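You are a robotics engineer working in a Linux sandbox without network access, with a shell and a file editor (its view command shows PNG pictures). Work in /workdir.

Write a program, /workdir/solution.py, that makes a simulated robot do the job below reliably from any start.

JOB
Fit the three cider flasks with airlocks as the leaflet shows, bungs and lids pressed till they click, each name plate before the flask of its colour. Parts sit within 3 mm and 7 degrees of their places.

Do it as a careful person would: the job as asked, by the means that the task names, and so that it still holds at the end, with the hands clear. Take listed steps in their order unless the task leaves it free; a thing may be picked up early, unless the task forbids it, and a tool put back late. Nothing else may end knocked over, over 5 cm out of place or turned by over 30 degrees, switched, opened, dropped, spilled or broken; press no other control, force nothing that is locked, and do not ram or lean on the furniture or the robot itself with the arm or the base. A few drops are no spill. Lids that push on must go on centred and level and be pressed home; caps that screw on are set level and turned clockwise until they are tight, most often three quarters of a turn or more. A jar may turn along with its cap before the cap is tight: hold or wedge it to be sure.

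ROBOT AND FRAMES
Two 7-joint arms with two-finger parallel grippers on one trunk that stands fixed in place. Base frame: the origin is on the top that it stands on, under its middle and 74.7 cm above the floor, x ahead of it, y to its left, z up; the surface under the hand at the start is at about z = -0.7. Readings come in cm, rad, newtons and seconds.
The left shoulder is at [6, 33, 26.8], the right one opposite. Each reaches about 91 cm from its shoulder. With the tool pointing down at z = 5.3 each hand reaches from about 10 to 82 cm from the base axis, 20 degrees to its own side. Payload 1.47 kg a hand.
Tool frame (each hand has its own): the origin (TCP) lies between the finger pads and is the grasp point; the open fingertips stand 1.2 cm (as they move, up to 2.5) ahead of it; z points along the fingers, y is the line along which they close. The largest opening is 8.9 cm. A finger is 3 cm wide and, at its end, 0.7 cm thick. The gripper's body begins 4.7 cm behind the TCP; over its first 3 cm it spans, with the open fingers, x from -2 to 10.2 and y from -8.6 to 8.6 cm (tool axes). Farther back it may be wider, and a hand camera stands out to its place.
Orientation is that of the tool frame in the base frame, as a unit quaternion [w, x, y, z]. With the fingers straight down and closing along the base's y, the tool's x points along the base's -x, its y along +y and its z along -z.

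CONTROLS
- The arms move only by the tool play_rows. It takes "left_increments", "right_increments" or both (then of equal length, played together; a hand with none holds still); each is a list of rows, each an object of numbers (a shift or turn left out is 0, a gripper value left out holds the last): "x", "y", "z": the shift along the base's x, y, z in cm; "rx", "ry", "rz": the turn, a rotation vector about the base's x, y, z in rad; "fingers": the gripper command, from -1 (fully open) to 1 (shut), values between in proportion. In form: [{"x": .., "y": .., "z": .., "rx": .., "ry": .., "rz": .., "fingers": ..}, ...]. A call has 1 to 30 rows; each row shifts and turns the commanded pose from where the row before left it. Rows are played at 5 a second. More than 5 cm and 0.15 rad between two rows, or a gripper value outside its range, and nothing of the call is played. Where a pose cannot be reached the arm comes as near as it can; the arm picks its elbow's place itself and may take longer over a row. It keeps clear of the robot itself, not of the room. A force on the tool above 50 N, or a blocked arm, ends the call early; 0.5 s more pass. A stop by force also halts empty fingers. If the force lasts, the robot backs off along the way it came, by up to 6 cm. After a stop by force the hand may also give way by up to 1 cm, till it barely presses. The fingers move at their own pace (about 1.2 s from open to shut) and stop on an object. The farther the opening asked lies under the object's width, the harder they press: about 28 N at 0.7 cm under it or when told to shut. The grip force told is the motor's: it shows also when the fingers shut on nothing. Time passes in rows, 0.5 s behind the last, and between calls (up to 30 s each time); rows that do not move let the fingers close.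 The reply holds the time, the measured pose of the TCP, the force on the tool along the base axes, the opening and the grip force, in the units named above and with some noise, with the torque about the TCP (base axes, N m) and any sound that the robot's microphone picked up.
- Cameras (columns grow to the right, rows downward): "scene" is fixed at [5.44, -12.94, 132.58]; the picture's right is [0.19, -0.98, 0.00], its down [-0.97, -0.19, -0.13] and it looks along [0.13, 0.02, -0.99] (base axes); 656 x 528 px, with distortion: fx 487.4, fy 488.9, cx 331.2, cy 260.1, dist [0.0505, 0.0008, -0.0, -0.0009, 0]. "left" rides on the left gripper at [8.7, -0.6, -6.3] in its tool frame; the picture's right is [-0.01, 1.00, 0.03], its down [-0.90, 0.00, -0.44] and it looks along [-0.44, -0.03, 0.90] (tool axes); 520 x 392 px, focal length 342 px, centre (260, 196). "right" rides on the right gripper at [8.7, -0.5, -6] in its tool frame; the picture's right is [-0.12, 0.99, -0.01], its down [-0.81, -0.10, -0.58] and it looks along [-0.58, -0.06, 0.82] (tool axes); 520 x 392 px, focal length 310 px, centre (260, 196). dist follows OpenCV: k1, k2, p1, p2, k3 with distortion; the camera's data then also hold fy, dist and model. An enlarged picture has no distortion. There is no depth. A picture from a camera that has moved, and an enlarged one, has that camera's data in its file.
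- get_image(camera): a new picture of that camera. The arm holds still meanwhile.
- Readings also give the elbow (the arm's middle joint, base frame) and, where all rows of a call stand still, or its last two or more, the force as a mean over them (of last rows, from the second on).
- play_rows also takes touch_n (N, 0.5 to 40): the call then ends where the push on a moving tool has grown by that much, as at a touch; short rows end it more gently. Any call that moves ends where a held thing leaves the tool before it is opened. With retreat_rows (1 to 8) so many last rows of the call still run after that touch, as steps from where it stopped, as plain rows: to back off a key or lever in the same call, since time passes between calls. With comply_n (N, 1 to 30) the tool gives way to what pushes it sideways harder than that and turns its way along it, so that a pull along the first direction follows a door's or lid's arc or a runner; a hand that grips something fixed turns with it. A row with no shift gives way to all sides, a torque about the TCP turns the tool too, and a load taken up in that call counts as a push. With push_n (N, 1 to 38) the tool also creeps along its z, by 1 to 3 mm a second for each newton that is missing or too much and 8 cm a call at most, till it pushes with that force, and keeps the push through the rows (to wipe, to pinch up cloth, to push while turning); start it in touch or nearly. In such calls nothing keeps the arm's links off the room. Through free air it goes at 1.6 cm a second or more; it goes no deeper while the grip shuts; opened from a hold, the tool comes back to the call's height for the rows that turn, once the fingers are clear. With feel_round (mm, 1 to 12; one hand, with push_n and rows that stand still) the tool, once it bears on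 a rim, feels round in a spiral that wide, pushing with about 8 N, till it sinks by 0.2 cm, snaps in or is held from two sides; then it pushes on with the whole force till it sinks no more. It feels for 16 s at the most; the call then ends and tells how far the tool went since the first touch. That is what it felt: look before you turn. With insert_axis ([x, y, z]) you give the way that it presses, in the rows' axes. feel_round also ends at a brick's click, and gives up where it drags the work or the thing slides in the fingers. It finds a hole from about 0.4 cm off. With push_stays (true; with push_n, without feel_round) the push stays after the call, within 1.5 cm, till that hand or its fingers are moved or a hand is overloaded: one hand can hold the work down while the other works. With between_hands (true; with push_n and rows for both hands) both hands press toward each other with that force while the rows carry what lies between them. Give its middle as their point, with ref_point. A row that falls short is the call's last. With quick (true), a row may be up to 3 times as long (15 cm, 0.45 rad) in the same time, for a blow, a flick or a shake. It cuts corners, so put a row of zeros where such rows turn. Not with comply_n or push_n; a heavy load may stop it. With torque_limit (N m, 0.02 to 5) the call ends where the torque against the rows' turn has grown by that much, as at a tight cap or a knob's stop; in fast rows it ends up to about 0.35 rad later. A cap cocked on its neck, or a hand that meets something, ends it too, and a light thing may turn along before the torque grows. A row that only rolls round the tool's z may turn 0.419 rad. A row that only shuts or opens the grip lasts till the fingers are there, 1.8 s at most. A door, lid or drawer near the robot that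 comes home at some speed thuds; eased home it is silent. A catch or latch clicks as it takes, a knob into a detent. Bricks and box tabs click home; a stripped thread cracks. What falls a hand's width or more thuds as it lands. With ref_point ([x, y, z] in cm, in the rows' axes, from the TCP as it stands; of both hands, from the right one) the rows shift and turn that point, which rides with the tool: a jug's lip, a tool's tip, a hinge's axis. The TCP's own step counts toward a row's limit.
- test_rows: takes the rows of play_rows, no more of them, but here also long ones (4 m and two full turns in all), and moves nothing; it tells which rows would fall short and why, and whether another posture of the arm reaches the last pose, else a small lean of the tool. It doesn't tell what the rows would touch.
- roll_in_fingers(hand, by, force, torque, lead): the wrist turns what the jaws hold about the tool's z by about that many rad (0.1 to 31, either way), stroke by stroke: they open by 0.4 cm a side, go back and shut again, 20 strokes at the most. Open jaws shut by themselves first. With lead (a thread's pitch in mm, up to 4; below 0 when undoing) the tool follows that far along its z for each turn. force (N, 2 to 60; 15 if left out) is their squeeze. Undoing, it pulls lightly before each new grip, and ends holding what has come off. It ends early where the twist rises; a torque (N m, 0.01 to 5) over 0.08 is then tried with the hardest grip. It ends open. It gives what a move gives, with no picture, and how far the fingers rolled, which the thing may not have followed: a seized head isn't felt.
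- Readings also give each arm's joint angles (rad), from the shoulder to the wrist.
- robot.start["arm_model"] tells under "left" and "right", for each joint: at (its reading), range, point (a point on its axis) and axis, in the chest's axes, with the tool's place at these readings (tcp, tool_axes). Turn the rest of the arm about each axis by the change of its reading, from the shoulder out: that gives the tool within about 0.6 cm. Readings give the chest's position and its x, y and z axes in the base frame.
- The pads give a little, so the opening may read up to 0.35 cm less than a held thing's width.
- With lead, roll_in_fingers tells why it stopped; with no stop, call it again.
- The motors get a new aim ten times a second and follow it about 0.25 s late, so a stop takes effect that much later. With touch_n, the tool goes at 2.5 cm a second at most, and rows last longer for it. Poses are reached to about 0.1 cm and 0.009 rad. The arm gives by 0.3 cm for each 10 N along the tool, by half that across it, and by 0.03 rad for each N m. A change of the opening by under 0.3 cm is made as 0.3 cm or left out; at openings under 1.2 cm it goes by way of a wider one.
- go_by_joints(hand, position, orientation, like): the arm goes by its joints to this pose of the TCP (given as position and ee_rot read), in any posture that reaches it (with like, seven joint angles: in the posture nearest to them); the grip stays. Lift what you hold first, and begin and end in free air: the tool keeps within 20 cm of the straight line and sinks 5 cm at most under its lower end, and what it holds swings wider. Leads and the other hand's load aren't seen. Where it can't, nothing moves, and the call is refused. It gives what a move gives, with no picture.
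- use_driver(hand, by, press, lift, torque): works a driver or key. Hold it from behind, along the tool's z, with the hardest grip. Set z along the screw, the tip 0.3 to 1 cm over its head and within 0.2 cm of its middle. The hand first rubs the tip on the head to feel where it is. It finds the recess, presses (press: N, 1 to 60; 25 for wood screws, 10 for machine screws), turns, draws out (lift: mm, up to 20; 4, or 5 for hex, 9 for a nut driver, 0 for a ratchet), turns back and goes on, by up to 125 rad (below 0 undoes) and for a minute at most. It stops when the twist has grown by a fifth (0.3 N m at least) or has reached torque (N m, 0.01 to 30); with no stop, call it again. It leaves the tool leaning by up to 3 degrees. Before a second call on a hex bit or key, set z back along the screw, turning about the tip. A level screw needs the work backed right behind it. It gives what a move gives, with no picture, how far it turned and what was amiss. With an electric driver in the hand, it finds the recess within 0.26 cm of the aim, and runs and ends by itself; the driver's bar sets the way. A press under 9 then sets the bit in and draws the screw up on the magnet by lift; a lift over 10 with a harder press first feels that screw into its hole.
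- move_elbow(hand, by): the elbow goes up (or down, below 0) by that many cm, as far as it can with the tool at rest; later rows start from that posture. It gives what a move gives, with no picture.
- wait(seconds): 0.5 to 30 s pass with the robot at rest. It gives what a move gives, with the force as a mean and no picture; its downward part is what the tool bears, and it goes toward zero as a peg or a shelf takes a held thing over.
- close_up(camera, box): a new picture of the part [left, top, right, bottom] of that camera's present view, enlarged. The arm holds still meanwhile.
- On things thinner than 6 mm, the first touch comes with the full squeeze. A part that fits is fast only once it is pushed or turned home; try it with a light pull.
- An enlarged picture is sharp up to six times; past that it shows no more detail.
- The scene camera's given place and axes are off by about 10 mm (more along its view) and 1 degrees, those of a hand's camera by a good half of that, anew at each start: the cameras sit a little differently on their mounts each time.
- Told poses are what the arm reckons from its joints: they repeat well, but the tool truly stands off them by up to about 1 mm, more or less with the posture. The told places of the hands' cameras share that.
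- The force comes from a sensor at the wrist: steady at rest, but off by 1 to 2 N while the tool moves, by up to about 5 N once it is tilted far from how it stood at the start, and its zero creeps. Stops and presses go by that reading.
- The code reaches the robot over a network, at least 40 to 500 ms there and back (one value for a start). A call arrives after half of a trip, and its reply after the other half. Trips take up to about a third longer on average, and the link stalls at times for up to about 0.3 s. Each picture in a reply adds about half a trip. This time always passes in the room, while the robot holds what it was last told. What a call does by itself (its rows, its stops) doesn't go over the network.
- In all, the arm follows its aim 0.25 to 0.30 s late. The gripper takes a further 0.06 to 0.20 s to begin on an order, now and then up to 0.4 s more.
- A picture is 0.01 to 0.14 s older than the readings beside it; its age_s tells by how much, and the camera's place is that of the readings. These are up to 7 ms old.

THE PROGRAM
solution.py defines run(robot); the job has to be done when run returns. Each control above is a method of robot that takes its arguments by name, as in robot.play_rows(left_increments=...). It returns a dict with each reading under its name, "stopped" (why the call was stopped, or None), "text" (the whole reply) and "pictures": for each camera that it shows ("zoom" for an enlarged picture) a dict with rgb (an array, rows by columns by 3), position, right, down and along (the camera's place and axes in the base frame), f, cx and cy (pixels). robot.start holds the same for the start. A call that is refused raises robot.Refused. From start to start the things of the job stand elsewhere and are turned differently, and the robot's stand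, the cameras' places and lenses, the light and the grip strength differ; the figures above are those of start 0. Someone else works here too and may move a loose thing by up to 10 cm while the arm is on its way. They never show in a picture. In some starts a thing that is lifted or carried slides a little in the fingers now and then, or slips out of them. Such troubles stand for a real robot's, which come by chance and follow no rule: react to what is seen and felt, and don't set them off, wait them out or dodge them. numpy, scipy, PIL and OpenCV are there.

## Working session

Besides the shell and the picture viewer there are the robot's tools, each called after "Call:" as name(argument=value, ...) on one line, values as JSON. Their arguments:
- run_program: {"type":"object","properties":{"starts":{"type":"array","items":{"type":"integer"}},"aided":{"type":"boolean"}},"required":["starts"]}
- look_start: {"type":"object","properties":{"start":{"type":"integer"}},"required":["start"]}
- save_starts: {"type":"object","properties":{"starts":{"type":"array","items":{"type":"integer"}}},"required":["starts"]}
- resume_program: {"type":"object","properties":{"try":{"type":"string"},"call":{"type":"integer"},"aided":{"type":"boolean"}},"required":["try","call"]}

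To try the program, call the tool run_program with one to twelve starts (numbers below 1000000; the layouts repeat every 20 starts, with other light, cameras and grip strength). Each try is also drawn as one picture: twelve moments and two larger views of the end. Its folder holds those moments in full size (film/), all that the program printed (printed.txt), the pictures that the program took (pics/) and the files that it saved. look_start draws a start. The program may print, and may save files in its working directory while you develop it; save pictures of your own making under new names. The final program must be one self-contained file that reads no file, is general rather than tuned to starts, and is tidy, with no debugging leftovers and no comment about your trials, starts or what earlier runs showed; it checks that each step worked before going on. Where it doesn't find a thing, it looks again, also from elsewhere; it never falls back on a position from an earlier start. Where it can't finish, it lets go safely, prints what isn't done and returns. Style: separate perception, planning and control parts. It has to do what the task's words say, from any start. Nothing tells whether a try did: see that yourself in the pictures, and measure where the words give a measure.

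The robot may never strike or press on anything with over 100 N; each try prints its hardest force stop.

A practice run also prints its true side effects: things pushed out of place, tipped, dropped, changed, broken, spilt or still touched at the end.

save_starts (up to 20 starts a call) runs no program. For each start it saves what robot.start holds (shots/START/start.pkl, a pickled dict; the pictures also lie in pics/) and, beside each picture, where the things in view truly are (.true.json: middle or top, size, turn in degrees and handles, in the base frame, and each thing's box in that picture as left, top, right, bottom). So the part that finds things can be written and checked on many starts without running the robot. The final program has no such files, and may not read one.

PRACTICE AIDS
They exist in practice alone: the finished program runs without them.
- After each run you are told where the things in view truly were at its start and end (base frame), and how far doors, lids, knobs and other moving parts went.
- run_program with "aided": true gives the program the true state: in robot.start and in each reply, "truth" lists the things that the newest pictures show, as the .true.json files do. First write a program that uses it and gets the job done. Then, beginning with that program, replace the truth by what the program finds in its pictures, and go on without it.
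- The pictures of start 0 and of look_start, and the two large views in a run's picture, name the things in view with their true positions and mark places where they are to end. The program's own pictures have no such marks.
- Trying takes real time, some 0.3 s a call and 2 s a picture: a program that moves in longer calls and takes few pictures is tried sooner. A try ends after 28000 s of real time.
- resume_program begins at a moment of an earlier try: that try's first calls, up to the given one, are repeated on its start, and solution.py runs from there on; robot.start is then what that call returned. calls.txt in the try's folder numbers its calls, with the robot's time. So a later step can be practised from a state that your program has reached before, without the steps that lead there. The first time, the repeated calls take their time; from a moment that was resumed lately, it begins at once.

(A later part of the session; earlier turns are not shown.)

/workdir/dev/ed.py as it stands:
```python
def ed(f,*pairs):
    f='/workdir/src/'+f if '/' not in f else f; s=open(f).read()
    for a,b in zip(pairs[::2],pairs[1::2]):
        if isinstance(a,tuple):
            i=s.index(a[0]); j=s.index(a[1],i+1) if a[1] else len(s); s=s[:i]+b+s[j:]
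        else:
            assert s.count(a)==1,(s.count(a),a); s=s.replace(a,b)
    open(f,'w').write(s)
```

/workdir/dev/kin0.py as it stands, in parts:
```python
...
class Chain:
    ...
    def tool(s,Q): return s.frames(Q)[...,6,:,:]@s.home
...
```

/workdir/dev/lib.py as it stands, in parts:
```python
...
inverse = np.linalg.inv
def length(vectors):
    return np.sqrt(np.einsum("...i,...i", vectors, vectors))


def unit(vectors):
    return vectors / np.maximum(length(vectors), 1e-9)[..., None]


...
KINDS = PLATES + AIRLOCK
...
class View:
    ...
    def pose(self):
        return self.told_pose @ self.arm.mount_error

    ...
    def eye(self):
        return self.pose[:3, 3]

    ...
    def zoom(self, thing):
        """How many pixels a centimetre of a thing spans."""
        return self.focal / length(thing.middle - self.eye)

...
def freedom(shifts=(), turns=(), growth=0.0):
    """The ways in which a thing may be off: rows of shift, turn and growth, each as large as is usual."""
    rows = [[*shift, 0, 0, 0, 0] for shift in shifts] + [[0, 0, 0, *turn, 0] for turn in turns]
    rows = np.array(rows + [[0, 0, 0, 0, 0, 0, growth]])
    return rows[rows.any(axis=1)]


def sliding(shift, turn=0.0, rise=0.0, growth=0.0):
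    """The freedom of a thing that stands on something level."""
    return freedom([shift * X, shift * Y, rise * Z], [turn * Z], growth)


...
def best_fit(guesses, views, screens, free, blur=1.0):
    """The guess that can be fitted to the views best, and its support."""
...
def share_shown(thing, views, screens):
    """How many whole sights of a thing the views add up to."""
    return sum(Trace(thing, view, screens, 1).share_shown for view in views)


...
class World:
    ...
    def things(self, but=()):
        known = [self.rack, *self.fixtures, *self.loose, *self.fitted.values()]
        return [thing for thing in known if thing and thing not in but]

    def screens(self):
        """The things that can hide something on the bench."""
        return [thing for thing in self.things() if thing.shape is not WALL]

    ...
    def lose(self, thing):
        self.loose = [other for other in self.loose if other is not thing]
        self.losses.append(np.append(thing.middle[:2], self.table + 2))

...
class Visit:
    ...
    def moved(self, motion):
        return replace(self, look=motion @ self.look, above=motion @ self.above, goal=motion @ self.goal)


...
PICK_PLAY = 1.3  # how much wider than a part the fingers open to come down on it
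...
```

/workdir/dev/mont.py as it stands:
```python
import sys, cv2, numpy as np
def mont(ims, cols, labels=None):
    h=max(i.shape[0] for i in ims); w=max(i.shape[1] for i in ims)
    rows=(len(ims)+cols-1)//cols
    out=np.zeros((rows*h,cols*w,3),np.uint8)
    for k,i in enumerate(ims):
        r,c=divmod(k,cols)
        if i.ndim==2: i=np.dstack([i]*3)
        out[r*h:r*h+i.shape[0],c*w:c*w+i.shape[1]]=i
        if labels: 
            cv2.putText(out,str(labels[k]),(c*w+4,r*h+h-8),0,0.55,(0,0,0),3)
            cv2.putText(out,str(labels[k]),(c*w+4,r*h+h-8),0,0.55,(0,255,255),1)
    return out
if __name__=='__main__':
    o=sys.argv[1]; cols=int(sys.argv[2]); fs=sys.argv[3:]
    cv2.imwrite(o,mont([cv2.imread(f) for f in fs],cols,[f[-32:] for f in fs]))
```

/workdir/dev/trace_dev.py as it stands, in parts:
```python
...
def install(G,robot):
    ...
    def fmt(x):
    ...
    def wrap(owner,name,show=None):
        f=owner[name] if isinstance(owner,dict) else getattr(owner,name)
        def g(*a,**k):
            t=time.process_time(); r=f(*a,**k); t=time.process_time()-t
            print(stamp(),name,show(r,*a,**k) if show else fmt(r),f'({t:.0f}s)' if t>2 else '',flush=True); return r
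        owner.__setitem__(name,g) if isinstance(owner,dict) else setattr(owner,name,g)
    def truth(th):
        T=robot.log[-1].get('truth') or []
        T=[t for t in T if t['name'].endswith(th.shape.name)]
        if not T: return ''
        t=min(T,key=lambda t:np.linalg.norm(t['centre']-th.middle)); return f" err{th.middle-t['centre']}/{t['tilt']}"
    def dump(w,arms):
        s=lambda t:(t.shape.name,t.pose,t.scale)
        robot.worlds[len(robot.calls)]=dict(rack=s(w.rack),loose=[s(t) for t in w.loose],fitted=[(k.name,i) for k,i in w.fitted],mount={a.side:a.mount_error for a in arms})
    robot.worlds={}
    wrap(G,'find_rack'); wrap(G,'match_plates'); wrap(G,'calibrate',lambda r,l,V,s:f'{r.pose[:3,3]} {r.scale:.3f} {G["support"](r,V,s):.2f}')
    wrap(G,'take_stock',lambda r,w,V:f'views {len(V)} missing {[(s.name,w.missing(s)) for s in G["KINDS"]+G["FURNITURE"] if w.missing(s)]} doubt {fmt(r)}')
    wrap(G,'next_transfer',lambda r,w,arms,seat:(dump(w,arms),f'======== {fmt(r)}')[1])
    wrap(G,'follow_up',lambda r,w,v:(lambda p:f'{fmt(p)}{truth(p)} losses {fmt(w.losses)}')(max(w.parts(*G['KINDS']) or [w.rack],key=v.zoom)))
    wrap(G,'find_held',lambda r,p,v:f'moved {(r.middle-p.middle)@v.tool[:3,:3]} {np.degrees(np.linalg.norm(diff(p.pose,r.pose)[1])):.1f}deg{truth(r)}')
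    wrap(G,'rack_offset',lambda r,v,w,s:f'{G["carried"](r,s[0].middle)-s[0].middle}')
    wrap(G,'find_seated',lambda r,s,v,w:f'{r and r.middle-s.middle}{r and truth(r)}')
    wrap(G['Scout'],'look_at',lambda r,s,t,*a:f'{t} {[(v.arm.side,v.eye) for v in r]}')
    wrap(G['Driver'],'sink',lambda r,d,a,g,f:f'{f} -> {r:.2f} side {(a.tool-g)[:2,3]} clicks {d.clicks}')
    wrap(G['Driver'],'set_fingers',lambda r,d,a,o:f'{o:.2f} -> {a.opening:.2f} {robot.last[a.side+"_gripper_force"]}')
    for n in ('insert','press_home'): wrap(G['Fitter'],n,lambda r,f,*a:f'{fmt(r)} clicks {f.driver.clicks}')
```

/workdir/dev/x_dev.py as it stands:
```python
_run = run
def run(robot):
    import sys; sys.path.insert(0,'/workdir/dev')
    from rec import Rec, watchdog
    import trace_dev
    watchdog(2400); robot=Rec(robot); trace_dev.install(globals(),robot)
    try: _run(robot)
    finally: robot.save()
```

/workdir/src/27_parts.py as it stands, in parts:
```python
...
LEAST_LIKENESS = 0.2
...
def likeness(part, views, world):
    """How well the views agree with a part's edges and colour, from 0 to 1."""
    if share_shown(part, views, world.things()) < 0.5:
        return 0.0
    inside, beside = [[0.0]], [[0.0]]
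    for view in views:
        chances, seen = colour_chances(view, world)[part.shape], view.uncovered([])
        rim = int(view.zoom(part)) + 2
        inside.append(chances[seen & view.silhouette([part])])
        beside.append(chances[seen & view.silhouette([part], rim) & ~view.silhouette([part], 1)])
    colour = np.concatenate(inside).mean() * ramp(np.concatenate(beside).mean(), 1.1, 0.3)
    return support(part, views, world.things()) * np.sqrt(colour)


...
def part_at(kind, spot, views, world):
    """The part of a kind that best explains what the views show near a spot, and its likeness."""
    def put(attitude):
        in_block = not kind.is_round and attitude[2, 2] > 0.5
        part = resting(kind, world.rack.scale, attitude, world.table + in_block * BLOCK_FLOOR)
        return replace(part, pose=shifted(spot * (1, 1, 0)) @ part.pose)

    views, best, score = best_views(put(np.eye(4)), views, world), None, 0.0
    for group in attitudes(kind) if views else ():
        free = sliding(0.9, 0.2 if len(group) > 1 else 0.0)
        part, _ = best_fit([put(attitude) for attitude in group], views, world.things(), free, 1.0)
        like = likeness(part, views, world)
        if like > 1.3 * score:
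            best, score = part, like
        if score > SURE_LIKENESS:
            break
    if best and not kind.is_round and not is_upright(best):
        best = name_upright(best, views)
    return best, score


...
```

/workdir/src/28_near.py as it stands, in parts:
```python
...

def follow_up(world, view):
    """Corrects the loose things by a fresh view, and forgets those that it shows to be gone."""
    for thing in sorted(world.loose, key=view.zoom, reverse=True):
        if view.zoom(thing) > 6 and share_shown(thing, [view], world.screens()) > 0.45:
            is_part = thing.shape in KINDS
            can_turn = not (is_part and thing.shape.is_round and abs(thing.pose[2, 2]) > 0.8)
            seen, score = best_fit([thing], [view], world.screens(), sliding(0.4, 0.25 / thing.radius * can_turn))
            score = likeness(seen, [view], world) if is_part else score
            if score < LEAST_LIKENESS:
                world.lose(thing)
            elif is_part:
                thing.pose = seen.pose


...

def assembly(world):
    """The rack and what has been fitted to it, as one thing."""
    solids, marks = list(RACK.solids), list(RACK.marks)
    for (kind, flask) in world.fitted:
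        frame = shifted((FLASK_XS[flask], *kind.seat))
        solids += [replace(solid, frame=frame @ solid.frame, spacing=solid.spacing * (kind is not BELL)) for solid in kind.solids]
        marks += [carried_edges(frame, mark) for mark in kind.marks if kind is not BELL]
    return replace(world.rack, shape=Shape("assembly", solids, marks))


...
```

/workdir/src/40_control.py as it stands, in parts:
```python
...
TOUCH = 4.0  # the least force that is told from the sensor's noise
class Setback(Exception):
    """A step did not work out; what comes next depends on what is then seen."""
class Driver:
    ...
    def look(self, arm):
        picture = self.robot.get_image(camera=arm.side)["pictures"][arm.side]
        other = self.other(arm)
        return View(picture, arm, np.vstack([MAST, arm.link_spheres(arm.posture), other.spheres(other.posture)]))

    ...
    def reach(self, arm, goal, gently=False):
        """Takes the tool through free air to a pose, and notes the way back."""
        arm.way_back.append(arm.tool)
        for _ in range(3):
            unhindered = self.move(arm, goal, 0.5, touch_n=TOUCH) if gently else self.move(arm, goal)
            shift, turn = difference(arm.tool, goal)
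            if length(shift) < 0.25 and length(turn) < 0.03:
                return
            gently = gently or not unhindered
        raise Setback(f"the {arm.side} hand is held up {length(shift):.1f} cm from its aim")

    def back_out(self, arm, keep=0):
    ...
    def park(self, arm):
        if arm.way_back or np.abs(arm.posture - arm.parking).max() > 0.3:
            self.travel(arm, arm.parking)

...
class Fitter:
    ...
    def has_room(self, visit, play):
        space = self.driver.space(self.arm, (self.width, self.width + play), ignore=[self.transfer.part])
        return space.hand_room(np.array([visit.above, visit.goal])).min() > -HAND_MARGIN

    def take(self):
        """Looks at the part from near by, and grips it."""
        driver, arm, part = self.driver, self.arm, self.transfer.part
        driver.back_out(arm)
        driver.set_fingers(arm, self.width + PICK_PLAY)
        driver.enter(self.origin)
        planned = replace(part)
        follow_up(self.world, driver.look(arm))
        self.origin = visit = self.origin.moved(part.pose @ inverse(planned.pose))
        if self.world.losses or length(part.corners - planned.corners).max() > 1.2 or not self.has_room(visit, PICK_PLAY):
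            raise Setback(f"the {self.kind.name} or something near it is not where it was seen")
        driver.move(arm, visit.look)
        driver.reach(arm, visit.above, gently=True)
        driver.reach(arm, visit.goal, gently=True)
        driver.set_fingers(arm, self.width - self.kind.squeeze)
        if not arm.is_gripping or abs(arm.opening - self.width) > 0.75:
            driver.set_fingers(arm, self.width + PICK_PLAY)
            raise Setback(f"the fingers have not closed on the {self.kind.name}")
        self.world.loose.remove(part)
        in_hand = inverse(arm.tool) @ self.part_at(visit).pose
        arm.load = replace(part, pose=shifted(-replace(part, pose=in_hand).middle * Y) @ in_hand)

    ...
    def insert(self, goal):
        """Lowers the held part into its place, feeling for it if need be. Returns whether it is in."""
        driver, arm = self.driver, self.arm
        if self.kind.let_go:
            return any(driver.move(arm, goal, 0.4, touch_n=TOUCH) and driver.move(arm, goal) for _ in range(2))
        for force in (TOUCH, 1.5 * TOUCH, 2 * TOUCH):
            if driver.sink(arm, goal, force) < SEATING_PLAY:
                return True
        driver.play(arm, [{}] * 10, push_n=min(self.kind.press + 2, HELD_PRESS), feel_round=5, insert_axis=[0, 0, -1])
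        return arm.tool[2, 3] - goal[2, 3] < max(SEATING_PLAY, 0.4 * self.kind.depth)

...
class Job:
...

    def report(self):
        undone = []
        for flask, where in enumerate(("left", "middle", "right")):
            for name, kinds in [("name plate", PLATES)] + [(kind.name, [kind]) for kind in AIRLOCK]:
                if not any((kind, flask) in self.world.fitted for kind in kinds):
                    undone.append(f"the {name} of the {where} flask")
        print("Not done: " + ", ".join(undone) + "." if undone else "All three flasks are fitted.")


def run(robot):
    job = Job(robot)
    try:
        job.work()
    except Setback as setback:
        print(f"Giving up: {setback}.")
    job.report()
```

```bash
cd /workdir && sed -n 1,200p runs/016_start100/printed.txt | cut -c1-220 | head -170
```

```text
   4    8 calibrate [ 36.76 -23.03  -0.72] 1.071 0.67 
   4    8 find_rack rack@[ 36.76 -23.03   8.76]/0 (2s)
   8   18 look_at [ 36.76 -23.03   8.76] [('left', array([ 34.17, -31.64,  53.72]))] 
  10   20 look_at [ 36.76 -23.03   8.76] [('left', array([54.69, -9.92, 48.9 ]))] 
  12   22 look_at [ 36.76 -23.03   8.76] [('left', array([32.03,  3.05, 46.2 ]))] 
  14   26 look_at [ 36.76 -23.03   8.76] [('left', array([ 25.3 , -25.19,  53.14]))] 
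  # joints off 15 left [-0.38 -0.1   0.28  1.39 -0.    1.38 -0.17] [-0.26 -0.1   0.18  1.39 -0.02  1.38 -0.16] None
  # joints off 16 left [-1.4  -0.1   0.    1.    0.    1.92  0.  ] [-1.27 -0.1  -0.1   1.   -0.02  1.92  0.01] None
  18   35 look_at [ 36.76 -23.03   8.76] [('right', array([ 41.3 , -49.14,  46.34]))] 
  20   37 look_at [ 36.76 -23.03   8.76] [('right', array([ 65.64, -17.94,  44.12]))] 
  22   40 look_at [ 36.76 -23.03   8.76] [('right', array([31.98,  2.74, 46.54]))] 
  24   44 look_at [ 36.76 -23.03   8.76] [('right', array([ 25.06, -24.97,  53.21]))] 
  24   44 calibrate [ 36.84 -22.83  -0.78] 1.067 0.71 
  24   44 match_plates [red name plate yellow name plate green name plate] 
  24   44 take_stock views 10 missing [('yellow name plate', 1)] doubt {yellow name plate@[ 51.09 -59.36   2.27]/0:0.34} (20s)
  26   69 look_at [ 51.09 -59.36   2.27] [('right', array([ 66.69, -67.08,  44.51]))] 
  26   69 take_stock views 11 missing [] doubt {} 
  26   69 next_transfer ======== right yellow name plate@[ 50.81 -58.53   2.27]/0 w5.1 tilt 0->0 seat True q[-0.52  0.41  0.    2.06 -0.    0.68 -1.11] q[-0.23 -0.46  0.75  2.98  0.58  0.58  2.93] 
  27   73 set_fingers 6.43 -> 6.40 0.0 
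  30   78 follow_up yellow name plate@[ 50.79 -58.54   2.27]/0 err[-0.01 -0.04 -0.13]/0 losses [[ 47.56 -73.95   1.22]] 
Setback: the yellow name plate or something near it is not where it was seen.
  33   82 look_at [ 47.56 -73.95   1.22] [('right', array([ 54.82, -79.13,  46.05]))] 
  33   82 take_stock views 1 missing [] doubt {} 
  33   82 next_transfer ======== right yellow name plate@[ 50.79 -58.54   2.27]/0 w5.1 tilt 0->0 seat True q[-0.52  0.41  0.    2.06 -0.    0.68 -1.11] q[-0.23 -0.46  0.75  2.98  0.58  0.58  2.93] 
  34   85 set_fingers 6.43 -> 6.40 0.1 
  37   90 follow_up yellow name plate@[ 50.8  -58.55   2.27]/0 err[-0.   -0.05 -0.13]/0 losses [[ 47.58 -73.93   1.22]] 
Setback: the yellow name plate or something near it is not where it was seen.
  40   94 look_at [ 47.58 -73.93   1.22] [('right', array([ 54.89, -79.15,  46.04]))] 
  40   94 take_stock views 1 missing [] doubt {} 
  40   94 next_transfer ======== right yellow name plate@[ 50.8  -58.55   2.27]/0 w5.1 tilt 0->0 seat True q[-0.52  0.41  0.    2.06 -0.    0.68 -1.11] q[-0.23 -0.46  0.75  2.98  0.58  0.58  2.93] 
  41   97 set_fingers 6.43 -> 6.40 0.1 
  44  102 follow_up yellow name plate@[ 50.79 -58.55   2.27]/0 err[-0.01 -0.05 -0.13]/0 losses [[ 47.54 -73.94   1.22]] 
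Setback: the yellow name plate or something near it is not where it was seen.
  47  106 look_at [ 47.54 -73.94   1.22] [('right', array([ 54.81, -79.07,  46.07]))] 
  47  106 take_stock views 1 missing [] doubt {} 
  47  106 next_transfer ======== right yellow name plate@[ 50.79 -58.55   2.27]/0 w5.1 tilt 0->0 seat True q[-0.52  0.41  0.    2.06 -0.    0.68 -1.11] q[-0.23 -0.46  0.75  2.98  0.58  0.58  2.93] 
  48  109 set_fingers 6.43 -> 6.40 0.1 
  51  114 follow_up yellow name plate@[ 50.8  -58.53   2.27]/0 err[-0.   -0.03 -0.13]/0 losses [[ 47.57 -73.95   1.22]] 
Setback: the yellow name plate or something near it is not where it was seen.
  54  119 look_at [ 47.57 -73.95   1.22] [('right', array([ 54.83, -79.18,  45.97]))] 
  54  119 take_stock views 1 missing [] doubt {} 
  54  119 next_transfer ======== right yellow name plate@[ 50.8  -58.53   2.27]/0 w5.1 tilt 0->0 seat True q[-0.52  0.41  0.    2.06 -0.    0.68 -1.11] q[-0.23 -0.46  0.75  2.98  0.58  0.58  2.93] 
  55  122 set_fingers 6.43 -> 6.40 0.0 
  58  126 follow_up yellow name plate@[ 50.81 -58.55   2.27]/0 err[ 0.01 -0.05 -0.13]/0 losses [[ 47.57 -73.95   1.22]] 
Setback: the yellow name plate or something near it is not where it was seen.
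  61  131 look_at [ 47.57 -73.95   1.22] [('right', array([ 54.88, -79.22,  45.97]))] 
  61  131 take_stock views 1 missing [] doubt {} 
  61  131 next_transfer ======== right yellow name plate@[ 50.81 -58.55   2.27]/0 w5.1 tilt 0->0 seat True q[-0.52  0.41  0.    2.06 -0.    0.68 -1.11] q[-0.23 -0.46  0.75  2.98  0.58  0.58  2.93] 
  62  134 set_fingers 6.43 -> 6.40 0.0 
  65  138 follow_up yellow name plate@[ 50.79 -58.53   2.27]/0 err[-0.01 -0.03 -0.13]/0 losses [[ 47.57 -73.93   1.22]] 
Setback: the yellow name plate or something near it is not where it was seen.
  68  143 look_at [ 47.57 -73.93   1.22] [('right', array([ 54.83, -79.16,  46.06]))] 
  68  143 take_stock views 1 missing [] doubt {} 
  68  143 next_transfer ======== right yellow name plate@[ 50.79 -58.53   2.27]/0 w5.1 tilt 0->0 seat True q[-0.52  0.41  0.    2.06 -0.    0.68 -1.11] q[-0.23 -0.46  0.75  2.98  0.58  0.58  2.93] 
  69  146 set_fingers 6.43 -> 6.40 0.0 
  72  150 follow_up yellow name plate@[ 50.8  -58.56   2.27]/0 err[ 0.   -0.06 -0.13]/0 losses [[ 47.57 -73.9    1.22]] 
Setback: the yellow name plate or something near it is not where it was seen.
  75  155 look_at [ 47.57 -73.9    1.22] [('right', array([ 54.86, -79.16,  46.02]))] 
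  75  155 take_stock views 1 missing [] doubt {} 
  75  155 next_transfer ======== right yellow name plate@[ 50.8  -58.56   2.27]/0 w5.1 tilt 0->0 seat True q[-0.52  0.41  0.    2.06 -0.    0.68 -1.11] q[-0.23 -0.46  0.75  2.98  0.58  0.58  2.93] 
  76  158 set_fingers 6.43 -> 6.40 0.1 
  79  162 follow_up yellow name plate@[ 50.81 -58.55   2.27]/0 err[ 0.01 -0.05 -0.13]/0 losses [[ 47.57 -73.9    1.22]] 
Setback: the yellow name plate or something near it is not where it was seen.
  82  167 look_at [ 47.57 -73.9    1.22] [('right', array([ 54.82, -79.17,  46.03]))] 
  82  167 take_stock views 1 missing [] doubt {} 
  82  167 next_transfer ======== right red name plate@[ 45.89 -51.73   2.27]/0 w5.1 tilt 0->0 seat True q[-0.44  0.21  0.    2.35 -0.    0.58 -1.06] q[ 0.81 -0.17 -0.    2.83 -0.    0.48 -2.52] 
  83  169 set_fingers 6.43 -> 6.40 0.2 
  86  173 follow_up red name plate@[ 45.94 -51.79   2.27]/0 err[-0.06 -0.09 -0.13]/0 losses [] 
  90  181 set_fingers 3.93 -> 5.12 27.7 
  97  192 find_held moved [-0.08  0.03 -0.08] 0.1deg err[ 0.21  0.06 -0.1 ]/0 
  97  192 rack_offset [0.01 0.04 0.04] 
  99  195 sink 4.0 -> 0.98 side [0.01 0.02] clicks 0 
 100  197 sink 6.0 -> -0.02 side [0.07 0.05] clicks 0 
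 100  197 insert True clicks 0 
 101  199 set_fingers 5.83 -> 5.84 0.0 
 103  202 set_fingers 3.83 -> 3.83 0.0 
 105  205 sink 4.0 -> 0.17 side [0.1  0.03] clicks 0 
 106  206 sink 8 -> 0.16 side [0.05 0.06] clicks 0 
 106  206 press_home 0.16 clicks 0 
 110  212 next_transfer ======== right green name plate@[ 55.68 -65.38   2.27]/0 w5.1 tilt 0->0 seat True q[-0.58  0.62  0.    1.7  -0.    0.82 -1.19] q[-0.16 -0.33 -0.    2.97 -0.    0.49  2.8 ] 
 111  215 set_fingers 6.43 -> 6.44 0.1 
 115  221 follow_up green name plate@[ 55.65 -65.32   2.27]/0 err[-0.05 -0.02 -0.13]/0 losses [] 
 119  229 set_fingers 3.93 -> 5.12 28.2 
  # stop 122 stopped in row 8 (right hand): the held thing left the tool; the commanded pose is now the measured one
  # heard 122 thud
Setback: the green name plate has left the fingers.
 125  238 look_at [ 55.57 -65.49   1.22] [('right', array([ 62.81, -70.77,  45.96]))] 
 125  238 take_stock views 1 missing [('green name plate', 1)] doubt {green name plate@[ 61.52 -62.66   2.27]/0:0.21} 
 127  241 look_at [ 61.52 -62.66   2.27] [('right', array([ 56.26, -61.03,  47.65]))] 
 127  241 take_stock views 2 missing [] doubt {} 
 127  241 next_transfer ======== right green name plate@[ 61.54 -59.84  -0.34]/90 w5.1 tilt 38->52 seat False q[ 0.    1.24 -0.57  0.87 -0.    1.49 -0.98] q[ 0.06  0.87 -0.74  1.83 -0.    1.38  2.44] 
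 128  246 set_fingers 6.43 -> 6.44 0.1 
 131  250 follow_up green name plate@[ 61.29 -60.03  -0.34]/90 err[-0.01 -0.03 -0.14]/90 losses [[ 63.36 -53.61   1.22]] 
Setback: the green name plate or something near it is not where it was seen.
 134  256 look_at [ 63.36 -53.61   1.22] [('right', array([ 72.44, -53.52,  46.02]))] 
 134  256 take_stock views 1 missing [] doubt {} 
 134  256 next_transfer ======== right green name plate@[ 61.29 -60.03  -0.34]/90 w5.1 tilt 30->60 seat False q[-0.01  1.09 -0.5   1.11 -0.    1.3  -1.  ] q[ 0.06  0.99 -0.75  1.71 -0.    1.51  2.43] 
 135  259 set_fingers 6.43 -> 6.44 0.1 
 138  264 follow_up lid@[ 64.56 -51.72   0.47]/0 err[-0.04 -0.02 -0.13]/0 losses [] 
 142  272 set_fingers 3.93 -> 5.12 28.0 
 150  290 find_held moved [-0.02  0.01 -0.02] 0.5deg err[-0.07 -0.03 -0.13]/0 
 152  295 sink 4.0 -> 0.02 side [ 0.01 -0.  ] clicks 0 
 153  296 set_fingers 5.83 -> 5.81 0.0 
 156  302 next_transfer ======== right green name plate@[ 29.65 -62.75   1.67]/0 w5.1 tilt 0->0 seat True q[-0.9   0.07 -0.    2.58 -0.    0.5   2.24] q[-0.16 -0.33 -0.    2.97 -0.    0.49  2.8 ] 
 157  304 set_fingers 6.43 -> 6.40 0.0 
 161  310 follow_up green name plate@[ 29.85 -62.81   1.67]/0 err[ 0.15 -0.11 -0.13]/0 losses [] 
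 165  318 set_fingers 3.93 -> 5.12 27.3 
 172  328 find_held moved [-0.02  0.02 -0.02] 0.0deg err[ 0.16 -0.03 -0.15]/0 
 172  328 rack_offset [ 0.02 -0.05  0.04] 
 174  332 sink 4.0 -> -0.04 side [ 0.05 -0.01] clicks 0 
 174  332 insert True clicks 0 
 175  334 set_fingers 5.83 -> 5.81 0.1 
 177  337 set_fingers 3.83 -> 3.80 0.1 
 179  340 sink 4.0 -> 0.15 side [ 0.03 -0.02] clicks 0 
 180  341 sink 8 -> 0.14 side [0.06 0.02] clicks 0 
 180  341 press_home 0.14 clicks 0 
 184  347 next_transfer ======== left bung@[44.61 23.03  0.83]/0 w4.3 tilt 0->0 seat True q[ 0.25  0.15 -0.    2.51  0.    0.48  0.25] q[ 1.02  0.66 -0.    1.17  0.    1.31  0.15] 
 185  350 set_fingers 5.62 -> 5.61 0.1 
  # joints off 186 right [-1.4  -0.1   0.    1.    0.    2.04  0.  ] [-1.27 -0.1  -0.11  1.   -0.01  2.04  0.01] None
 190  359 follow_up bung@[50.44 15.37  0.83]/0 err[ 0.04  0.07 -0.07]/0 losses [] 
 194  368 set_fingers 2.82 -> 3.76 24.1 
 201  377 find_held moved [-0.26 -0.07  0.29] 0.8deg err[-0.14  0.23 -0.39]/0 
 201  377 rack_offset [-0.01 -0.17  0.08] 
 203  378 find_held moved [-0.  0. -0.] 0.1deg err[-0.16  0.21 -0.32]/1 
 203  378 rack_offset [-0.04 -0.03  0.11] 
 205  382 sink 4.0 -> 0.92 side [0.02 0.06] clicks 0 
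 206  383 sink 6.0 -> 0.85 side [0.   0.07] clicks 0 
 207  385 sink 8.0 -> 0.80 side [-0.01  0.07] clicks 0 
  # stop 208 stopped in row 10 (left hand): it sank and bears again, or is held from two sides; the commanded pose is now the measured one
  # heard 208 snap
 208  388 insert True clicks 1 
 209  389 set_fingers 5.02 -> 5.02 0.1 
 212  393 next_transfer ======== left bung@[50.44 15.37  0.83]/0 w4.3 tilt 0->0 seat True q[ 0.38  0.35 -0.    2.21  0.    0.58  0.12] q[ 0.93  0.2  -0.    1.85  0.    1.09  0.06] 
 213  395 set_fingers 5.62 -> 5.61 0.0 
  # joints off 214 left [ 0.38  0.   -0.    1.67 -0.    1.47  0.12] [ 0.58  0.   -0.2   1.67  0.    1.46  0.12] None
 216  400 follow_up bung@[50.49 15.31  0.83]/0 err[ 0.09  0.01 -0.07]/0 losses [] 
 220  408 set_fingers 2.82 -> 3.83 25.9 
 227  416 find_held moved [-0.01 -0.04 -0.01] 0.4deg err[ 0.1  -0.04 -0.13]/0 
 227  416 rack_offset [-0.02  0.01  0.02] 
 229  420 sink 4.0 -> 0.75 side [ 0.08 -0.06] clicks 1 
 230  422 sink 6.0 -> 0.73 side [ 0.07 -0.05] clicks 1 
 231  423 sink 8.0 -> 0.69 side [ 0.03 -0.01] clicks 1 
  # stop 232 stopped in row 10 (left hand): it sank and bears again, or is held from two sides; the commanded pose is now the measured one
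  # heard 232 snap
 232  426 insert True clicks 2 
 233  427 set_fingers 5.19 -> 5.15 0.2 
 236  430 next_transfer ======== right bung@[ 65.49 -35.45   0.83]/0 w4.3 tilt 0->0 seat True q[-0.04  0.66  0.    1.69 -0.    0.79 -0.04] q[-0.07 -0.34 -0.    2.44 -0.    1.04  0.02] 
 237  432 set_fingers 5.62 -> 5.61 0.0 
  # joints off 238 left [-0.27  0.04  0.04  1.23 -0.    1.71  0.03] [-0.11  0.04 -0.13  1.22  0.    1.72  0.02] None
 243  443 follow_up bung@[ 65.41 -35.45   0.83]/0 err[ 0.01  0.05 -0.07]/0 losses [] 
 247  451 set_fingers 2.82 -> 3.83 25.4 
 254  460 find_held moved [-0.05  0.02 -0.05] 0.2deg err[-0.03  0.07 -0.09]/0 
 254  460 rack_offset [-0.03  0.01  0.03] 
 256  464 sink 4.0 -> 0.78 side [ 0.02 -0.01] clicks 2 
 257  466 sink 6.0 -> 0.77 side [-0.   -0.04] clicks 2 
 258  467 sink 8.0 -> 0.78 side [-0.   -0.03] clicks 2 
  # stop 259 stopped in row 10 (right hand): it sank and bears again, or is held from two sides; the commanded pose is now the measured one
 259  470 insert True clicks 2 
 260  472 sink 28.0 -> -0.18 side [ 0.1  -0.02] clicks 2 
 261  473 set_fingers 5.16 -> 5.15 0.0 
 263  476 set_fingers 3.02 -> 3.04 0.1 
 265  478 sink 4.0 -> 0.28 side [ 0.06 -0.05] clicks 2 
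  # heard 266 snap
 266  481 sink 40 -> 0.14 side [ 0.04 -0.07] clicks 3 
 266  481 press_home 0.14 clicks 3 
 270  485 next_transfer ======== right cup@[20.16 29.03  3.39]/0 w4.4 tilt 15->15 seat True q[ 1.03  0.84  0.34  1.34 -0.    1.07  1.27] q[ 0.49 -0.18 -0.19  2.16 -0.    1.42  0.13] 
 271  488 set_fingers 5.73 -> 5.78 0.1 
Setback: the right hand is held up 9.0 cm from its aim.
 276  497 next_transfer ======== right cup@[20.16 29.03  3.39]/0 w4.4 tilt 15->15 seat True q[ 1.03  0.84  0.34  1.34 -0.    1.07  1.27] q[ 0.49 -0.18 -0.19  2.16 -0.    1.42  0.13] 
 277  499 set_fingers 5.73 -> 5.78 0.0 
```

```bash
cd /workdir && cat dev/off.py dev/dry.py
```

```text
import sys,pickle,time,glob,re; sys.path.insert(0,'/workdir/dev')
from lib import *
import lib
from mont import mont
np.set_printoptions(suppress=True,precision=2,linewidth=170)
def load(run,sel=None):
    L=pickle.load(open(run+'/log.pkl','rb')); A={s:Arm(s,L['start']) for s in('left','right')}; V=[]; T={}
    for i,l in enumerate(L['log']):
        if sel is not None and i not in sel: continue
        for a in A.values(): a.read(l['state'])
        a=A[l['cam']]; o=A['left' if l['cam']=='right' else 'right']
        v=View(l['pic'],a,np.vstack([MAST,a.link_spheres(a.posture),o.spheres(o.posture)])); v.tag=l['tag']; v.truth=l.get('truth'); v.state=l['state']; V.append(v)
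        for t in l.get('truth') or []: T[t['name'],tuple(np.round(t['centre'][:2]))]=t
    return A,V,list(T.values())
def draw(v,things,screens=(),k=1,mask=False):
    im=cv2.resize(v.rgb[...,::-1].astype(np.uint8),None,fx=k,fy=k,interpolation=cv2.INTER_CUBIC if k>1 else cv2.INTER_AREA)
    if mask: cv2.drawContours(im,cv2.findContours(cv2.resize(np.uint8(np.isfinite(v.robot_distance)),None,fx=k,fy=k),1,1)[0],-1,(255,255,0),1)
    for t in things:
        if t is None: continue
        if not any(s.spacing for s in t.shape.solids): P=t.to_world(np.linspace((-100,0,0),(100,0,0),200))
        else: P,_=t.edges(v.eye)
        P=P[v.shows(P,[s for s in screens if s is not t])]
        for u in (v.project(P)+.5)*k-.5: cv2.circle(im,tuple(np.int32(u*16).tolist()),12 if k>1 else 8,(255,0,255),-1,cv2.LINE_AA,4)
    return im
def crop(v,t,things,size=200,screens=()):
    c=v.project(t.middle); r=max(12,1.35*t.radius*v.focal/length(t.middle-v.eye)); k=size/2/r
    M=np.array([[k,0,size/2-k*c[0]],[0,k,size/2-k*c[1]]]); im=cv2.warpAffine(v.rgb[...,::-1].astype(np.uint8),M,(size,size),flags=cv2.INTER_CUBIC)
    for t in things:
        P,_=t.edges(v.eye); P=P[v.shows(P,[s for s in (*screens,v.fingers) if s.shape is not t.shape])]
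        for u in v.project(P)@M[:,:2].T+M[:,2]: cv2.circle(im,tuple(np.int32(u*16).tolist()),10,(255,0,255),-1,cv2.LINE_AA,4)
    return im
def err(a): s,t=difference(np.eye(4),a.mount_error); return np.r_[s,np.degrees(t)]
def yaw(t): return np.degrees(np.arctan2(t.pose[1,0],t.pose[0,0]))
def save(ims,cols,labels=None,f='a'): cv2.imwrite(f'/workdir/tmp/{f}.jpg',mont(ims,cols,labels))
NAMES={'airlock cup':CUP,'airlock bell':BELL,'rubber bung':BUNG,'airlock lid':LID,'red name plate':PLATES[0],'yellow name plate':PLATES[1],'green name plate':PLATES[2],'slotted block':BLOCK,'airlock rest':REST}
SCALES={0:1.065,1:.923,2:.981,3:.959,4:1.013,5:1.032,6:.933,7:.928,8:.959,9:1.076,10:.928,11:1.004,12:.946,13:1.047,14:1.0,15:1.043,16:1.0,17:.975,18:.969,19:1.004}
def true_things(T,s):
    out=[]
    for t in T:
        if t['name'] in NAMES and t['tilt']<3:
            out.append(Thing(NAMES[t['name']],shifted((*t['centre'][:2],t['foot_top_z'][0]))@turned(Z,np.radians(t['yaw'])),s))
    return out
def surveys(): return sorted(glob.glob('/workdir/runs/01[234]_*'),key=lambda r:int(r.split('start')[-1])%20)
def thing_of(t,s,table):
    n=t['name']; Y_=turned(Z,np.radians(t['yaw']))
    if n=='leaflet': return Thing(LEAFLET,shifted((*t['centre'][:2],table))@Y_@shifted((0,-t['size'][1]/2,0)),t['size'][0]/43)
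    sh=NAMES[n]
    return Thing(sh,shifted(t['centre'])@Y_@turned(X,np.radians(t['tilt']))@shifted(-s*sh.middle),s)
def true_world(n,run=None):
    A,V,T=load(run or surveys()[n]); P,s,E=pickle.load(open('/workdir/data/racks.pkl','rb'))[n]
    for k in A: A[k].mount_error=E[k]
    w=World(Thing(RACK,P,s)); w.fixtures=[Thing(WALL,P),Thing(MAST_FOOT,np.eye(4))]+[Thing(ARM_FOOT,shifted((*a.shoulder[:2],0))) for a in A.values()]
    dz=w.table-np.median([t['foot_top_z'][0] for t in T if 'plate' not in t['name']])
    for t in T:
        th=thing_of(t,s,w.table-dz); th.pose=shifted(dz*Z)@th.pose; w.loose.append(th)
    return w,A,V
def tilt(g): return int(round(np.degrees(np.arccos(np.clip(-g.pose[2,2],-1,1))*(1 if g.pose[2,0]<0 else -1))))
SH={s.name:s for s in (RACK,BLOCK,REST,LEAFLET,ARM_FOOT,WALL,*KINDS)}
def full_world(n):
    """true world, completed by found furniture and the found direction of lying cups"""
    w,A,V=true_world(n)
    for name,P,s in pickle.load(open(f'/workdir/data/found{n}.pkl','rb')):
        t=Thing(SH[name],P,s)
        if t.shape not in KINDS and w.missing(t.shape) and (n,t.shape)!=(14,REST): w.loose.append(t)
        for p in w.parts(CUP):
            if t.shape is CUP and not is_upright(p) and length(p.middle-t.middle)<1.5 and p.pose[:3,2]@P[:3,2]<0: p.pose=shifted(p.middle)@turned(Z,np.pi)@shifted(-p.middle)@p.pose
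    for a in A.values(): a.parking=parking(w,a)
    return w,A,V
SH[MAST_FOOT.name]=MAST_FOOT
def replay(run,call):
    """world as last dumped before a call, the arms, and the views by call number"""
    run=glob.glob(f'/workdir/runs/{run}*')[0]; L=pickle.load(open(run+'/log.pkl','rb')); A,V,_=load(run); W=L['worlds']; D=W[max([k for k in W if k<=call] or [min(W)])]
    mk=lambda t:Thing(SH[t[0]],t[1],t[2]); w=World(mk(D['rack'])); w.loose=[mk(t) for t in D['loose']]
    w.fixtures=[Thing(ARM_FOOT,shifted((*a.shoulder[:2],0))) for a in A.values()]+[Thing(MAST_FOOT,np.eye(4)),Thing(WALL,w.rack.pose)]
    for n,i in D['fitted']: w.fitted[SH[n],i]=w.seat(SH[n],i)
    st=[c[2] for c in L['calls'][:call] if 'left_position' in c[2]][-1]
    for k,a in A.items(): a.mount_error=D['mount'][k]; a.parking=parking(w,a); a.read(st)
    return w,A,{int(v.tag[1:]):v for v in V},L
def calls(L,a,b):
    for i in range(a,b+1):
        n,k,r=L['calls'][i-1]
        if n=='get_image' or isinstance(r,str): print(i,n,r if isinstance(r,str) else ''); continue
        h=k.get('hand') or ('left' if 'left_increments' in k else 'right'); rows=k.get(h+'_increments',[])
        print(i,n[:4],h[0],len(rows),np.array([sum(x.get(c,0) for x in rows) for c in 'xyz']),{a:b for a,b in k.items() if a in('touch_n','push_n')},'t',r['t'],r[h+'_position'],'F',r[h+'_force'],'w',r[h+'_gripper_width'],r[h+'_gripper_force'],(r['stopped'] or '')[:90],r.get('heard',''))
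"""logic test without pictures or physics"""
from mock import *
from rec import Rec, watchdog
import trace_dev
n=int(sys.argv[1]); watchdog(400)
W,A,V=full_world(n); G=lib.__dict__; m=Mock(surveys()[n]); robot=Rec(m)
G['find_rack']=lambda *a:W.rack; G['calibrate']=lambda r,*a:r; G['match_plates']=lambda *a:PLATES
def ts(w,v):
    if not w.loose and not w.fitted: w.loose+=W.loose
    return {}
G['take_stock']=ts; G['follow_up']=lambda w,v:None; G['find_held']=lambda p,v:p; G['rack_offset']=lambda *a:np.eye(4); G['find_seated']=lambda s,*a:s
def sink(d,a,g,f): d.move(a,g); d.clicks+=f>35; return 0.0
Driver.sink=sink; sf=Driver.set_fingers
def fingers(d,a,o):
    grip=sys._getframe(2).f_code.co_name=='take' and len(a.way_back)>1
    m.state[a.side+'_gripper_force']=20*grip; sf(d,a,o+(sys._getframe(2).f_locals['self'].kind.squeeze if grip else 0))
Driver.set_fingers=fingers
trace_dev.install(G,robot); t=time.time(); lib.run(robot); print(len(robot.calls),time.time()-t)
```

```bash
cd /workdir && cat > tmp/e.py <<'EOF'
import sys; sys.path.insert(0,'/workdir/dev')
from ed import ed
ed('27_parts.py','''    if share_shown(part, views, world.things()) < 0.5:
        return 0.0
''','',
'''        like = likeness(part, views, world)
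        if like > 1.3 * score:''','''        like = likeness(part, views, world) * (share_shown(part, views, world.things()) > 0.5)
        if like > 1.3 * score:''')
ed('28_near.py',('def follow_up','def assembly'),'''def follow_up(world, view, wanted):
    """Corrects a wanted part and the things near it by a fresh view, and forgets those that are gone."""
    for thing in sorted(world.loose, key=view.zoom, reverse=True):
        needed = 0.25 if thing is wanted else 0.7
        if view.zoom(thing) > 6 and share_shown(thing, [view], world.screens()) > needed:
            is_part = thing.shape in KINDS
            can_turn = not (is_part and thing.shape.is_round and abs(thing.pose[2, 2]) > 0.8)
            seen, score = best_fit([thing], [view], world.screens(), sliding(0.4, 0.25 / thing.radius * can_turn))
            score = likeness(seen, [view], world) if is_part else score
            if score < LEAST_LIKENESS:
                world.lose(thing)
            elif is_part:
                thing.pose = seen.pose


def find_held(part, view):
    """A part in the fingers, which may have slid or swung from where it was taken.

    One view tells little along its line of sight, so the simplest account that fits is preferred.
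    """
    x, y, z = view.tool[:3, :3].T
    across = unit(np.cross(y, part.middle - view.eye))
    steady, score = best_fit([part], [view], (), freedom([0.15 * across, 0.1 * y], 0.002 * np.eye(3)))
    slid, slid_score = best_fit([part], [view], (), freedom([0.6 * x, 0.1 * y, 0.6 * z], 0.002 * np.eye(3)))
    swung, swung_score = best_fit([part, slid], [view], (), freedom([0.6 * x, 0.1 * y, 0.6 * z], [0.2 * y]))
    if swung_score > 1.2 * max(score, slid_score):
        return swung
    return slid if slid_score > 1.2 * score or abs((steady.middle - part.middle) @ across) > 0.2 else steady


''')
ed('40_control.py',
'''            gently = gently or not unhindered
''','''            gently = gently or not unhindered
        arm.shunned.append(arm.posture)
''',
'''        follow_up(self.world, driver.look(arm))
        self.origin = visit = self.origin.moved(part.pose @ inverse(planned.pose))
        if self.world.losses or length(part.corners - planned.corners).max() > 1.2 or not self.has_room(visit, PICK_PLAY):
            raise Setback(f"the {self.kind.name} or something near it is not where it was seen")
''','''        follow_up(self.world, driver.look(arm), part)
        self.origin = visit = self.origin.moved(part.pose @ inverse(planned.pose))
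        is_gone = part not in self.world.loose or length(part.corners - planned.corners).max() > 1.2
        if is_gone or not self.has_room(visit, PICK_PLAY):
            raise Setback(f"the {self.kind.name} is not where it was seen")
''',
'''        for force in (TOUCH, 1.5 * TOUCH, 2 * TOUCH):''','''        for force in (TOUCH, 2 * TOUCH):''',
'''    def report(self):''','''    def withdraw(self):
        for arm in self.driver.arms:
            with suppress(Setback):
                self.driver.park(arm)

    def report(self):''',
'''    job.report()''','''    job.withdraw()
    job.report()''')
EOF
python tmp/e.py && python dev/build.py dev/x_dev.py && cd tmp && timeout 450 python ../dev/dry.py 0 | tail -5
```

```text
2051 lines
  24    0 calibrate [ 36.71 -22.78  -0.65] 1.066 0.32 
  24    0 match_plates [red name plate yellow name plate green name plate] 
  24    0 take_stock views 10 missing [] doubt {} 
  24    0 next_transfer ======== right yellow name plate@[ 50.8  -58.5    2.45]/0 w5.1 tilt 0->0 seat True q[-0.52  0.4   0.    2.06 -0.    0.68  2.03] q[ 0.95 -0.47 -0.74  2.99 -0.58  0.59 -2.56] 
  25    0 set_fingers 6.43 -> 6.43 0 Traceback (most recent call last):
  File "/workdir/tmp/../dev/dry.py", line 18, in <module>
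    trace_dev.install(G,robot); t=time.time(); lib.run(robot); print(len(robot.calls),time.time()-t)
                                               ~~~~~~~^^^^^^^
  File "/workdir/dev/lib.py", line 2047, in run
    job.work()
    ~~~~~~~~^^
  File "/workdir/dev/lib.py", line 2024, in work
    self.fill(plates[flask], flask)
    ~~~~~~~~~^^^^^^^^^^^^^^^^^^^^^^
  File "/workdir/dev/lib.py", line 2018, in fill
    if (kind, flask) in self.world.fitted or not self.attempt(kind, flask):
                                                 ~~~~~~~~~~~~^^^^^^^^^^^^^
  File "/workdir/dev/lib.py", line 1994, in attempt
    fitter.take()
    ~~~~~~~~~~~^^
  File "/workdir/dev/lib.py", line 1852, in take
    follow_up(self.world, driver.look(arm), part)
    ~~~~~~~~~^^^^^^^^^^^^^^^^^^^^^^^^^^^^^^^^^^^^
  File "/workdir/dev/trace_dev.py", line 21, in g
    t=time.process_time(); r=f(*a,**k); t=time.process_time()-t
                             ~^^^^^^^^
TypeError: <lambda>() takes 2 positional arguments but 3 were given
```

```bash
cd /workdir && sed -i "s/G\['follow_up'\]=lambda w,v:None/G['follow_up']=lambda *a:None/" dev/dry.py && python - <<'EOF'
import sys; sys.path.insert(0,'/workdir/dev')
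from ed import ed
ed('/workdir/dev/trace_dev.py',("    wrap(G,'follow_up'","    wrap(G,'find_held'"),"""    wrap(G,'follow_up',lambda r,w,v,p:f'{fmt(p)}{truth(p)} share {G["share_shown"](p,[v],w.screens()):.2f} like {G["likeness"](p,[v],w):.2f} losses {fmt(w.losses)}')\n""")
EOF
cd tmp && timeout 450 python ../dev/dry.py 0 | tail -4
```

```text
 428    0 sink 40 -> 0.00 side [-0.02  0.  ] clicks 6 
 428    0 press_home 0.00 clicks 6 
All three flasks are fitted.
433 12.821764469146729
```

Call:
run_program(starts=[100], aided=true)

```text
start 100: the program did not end by itself; ended at 1624 s after 822 calls; force stops 0; side effects: tf lid is still touched; picture: runs/018_start100/film.png
truly, at the start (base frame, cm): airlock cup middle [12.2, 18.9, 3.5], turned -90.0 degrees; airlock bell middle [51.8, -4.0, 1.3], turned 164.0 degrees; red name plate middle [46.0, -51.7, 2.4], turned 125.0 degrees; airlock cup middle [20.2, 29.0, 3.5], turned -64.0 degrees; airlock bell middle [20.0, 3.9, 1.3], turned 67.0 degrees; yellow name plate middle [50.8, -58.5, 2.4], turned 124.0 degrees; airlock cup middle [40.7, 14.2, 3.5], turned -90.0 degrees; airlock bell middle [47.5, -73.9, 1.3], turned -82.0 degrees; green name plate middle [55.7, -65.3, 2.4], turned 125.0 degrees; rubber bung middle [44.6, 23.0, 0.9], turned 4.0 degrees; airlock lid middle [61.2, -28.2, 0.6], turned 39.0 degrees; rubber bung middle [50.4, 15.3, 0.9], turned -137.0 degrees; airlock lid middle [39.5, 5.9, 0.6], turned 137.0 degrees; rubber bung middle [65.4, -35.5, 0.9], turned 60.0 degrees; airlock lid middle [63.3, -53.7, 0.6], turned -141.0 degrees; airlock rest middle [28.9, 11.3, 0.8], turned -80.0 degrees
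truly, at the end (base frame, cm): airlock cup middle [37.4, -9.1, 21.3], turned -139.0 degrees; red name plate middle [27.1, -11.0, 2.3], turned 100.0 degrees; airlock cup middle [39.8, -22.3, 21.3], turned -112.0 degrees; yellow name plate middle [29.4, -24.1, 2.3], turned -80.0 degrees; airlock cup middle [42.2, -35.5, 21.3], turned -139.0 degrees; airlock bell middle [42.1, -35.2, 23.8], turned -35.0 degrees; green name plate middle [31.8, -37.3, 2.3], turned -80.0 degrees; rubber bung middle [39.8, -22.3, 18.3], turned -48.0 degrees; airlock lid middle [39.8, -22.3, 25.5], turned 56.0 degrees; rubber bung middle [37.4, -9.1, 18.3], turned -137.0 degrees; airlock lid middle [20.0, -86.2, 10.2], turned 30.0 degrees; rubber bung middle [42.1, -35.4, 18.3], turned 57.0 degrees; airlock lid middle [37.4, -9.1, 25.5], turned -70.0 degrees; slotted block middle [50.7, -58.4, 0.2], turned -54.0 degrees
k(f"the {self.kind.name} does not go into its place")
<run_path>.Setback: the lid does not go into its place

During handling of the above exception, another exception occurred:

Traceback (most recent call last):
  File "solution.py", line 2060, in run
    try: _run(robot)
         ~~~~^^^^^^^
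  File "solution.py", line 2047, in run
    job.work()
    ~~~~~~~~^^
  File "solution.py", line 2028, in work
    self.fill(kind, flask)
    ~~~~~~~~~^^^^^^^^^^^^^
  File "solution.py", line 2018, in fill
    if (kind, flask) in self.world.fitted or not self.attempt(kind, flask):
                                                 ~~~~~~~~~~~~^^^^^^^^^^^^^
  File "solution.py", line 2003, in attempt
    self.recover(fitter)
    ~~~~~~~~~~~~^^^^^^^^
  File "solution.py", line 2011, in recover
    fitter.set_down(fitter.origin)
    ~~~~~~~~~~~~~~~^^^^^^^^^^^^^^^
  File "solution.py", line 1894, in set_down
    driver.enter(planned)
    ~~~~~~~~~~~~^^^^^^^^^
  File "solution.py", line 1728, in enter
    self.reach(visit.arm, visit.look)
    ~~~~~~~~~~^^^^^^^^^^^^^^^^^^^^^^^
  File "solution.py", line 1681, in reach
    unhindered = self.move(arm, goal, 0.5, touch_n=TOUCH) if gently else self.move(arm, goal)
                                                                         ~~~~~~~~~^^^^^^^^^^^
  File "solution.py", line 1675, in move
    return not self.play(arm, rows, **options)["stopped"]
               ~~~~~~~~~^^^^^^^^^^^^^^^^^^^^^^
  File "solution.py", line 1662, in play
    reply = self.call("play_rows", **{f"{arm.side}_increments": rows[first:first + 30]}, **options)
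  File "solution.py", line 1642, in call
    reply = getattr(self.robot, control)(**arguments)
  File "/workdir/dev/rec.py", line 14, in f
    try: r=getattr(s.r,n)(**k)
           ~~~~~~~~~~~~~~^^^^^
  File "/workdir/dev/rec.py", line 4, in h
    def h(*a): raise KeyboardInterrupt('watchdog')
               ^^^^^^^^^^^^^^^^^^^^^^^^^^^^^^^^^^^
KeyboardInterrupt: watchdog
```

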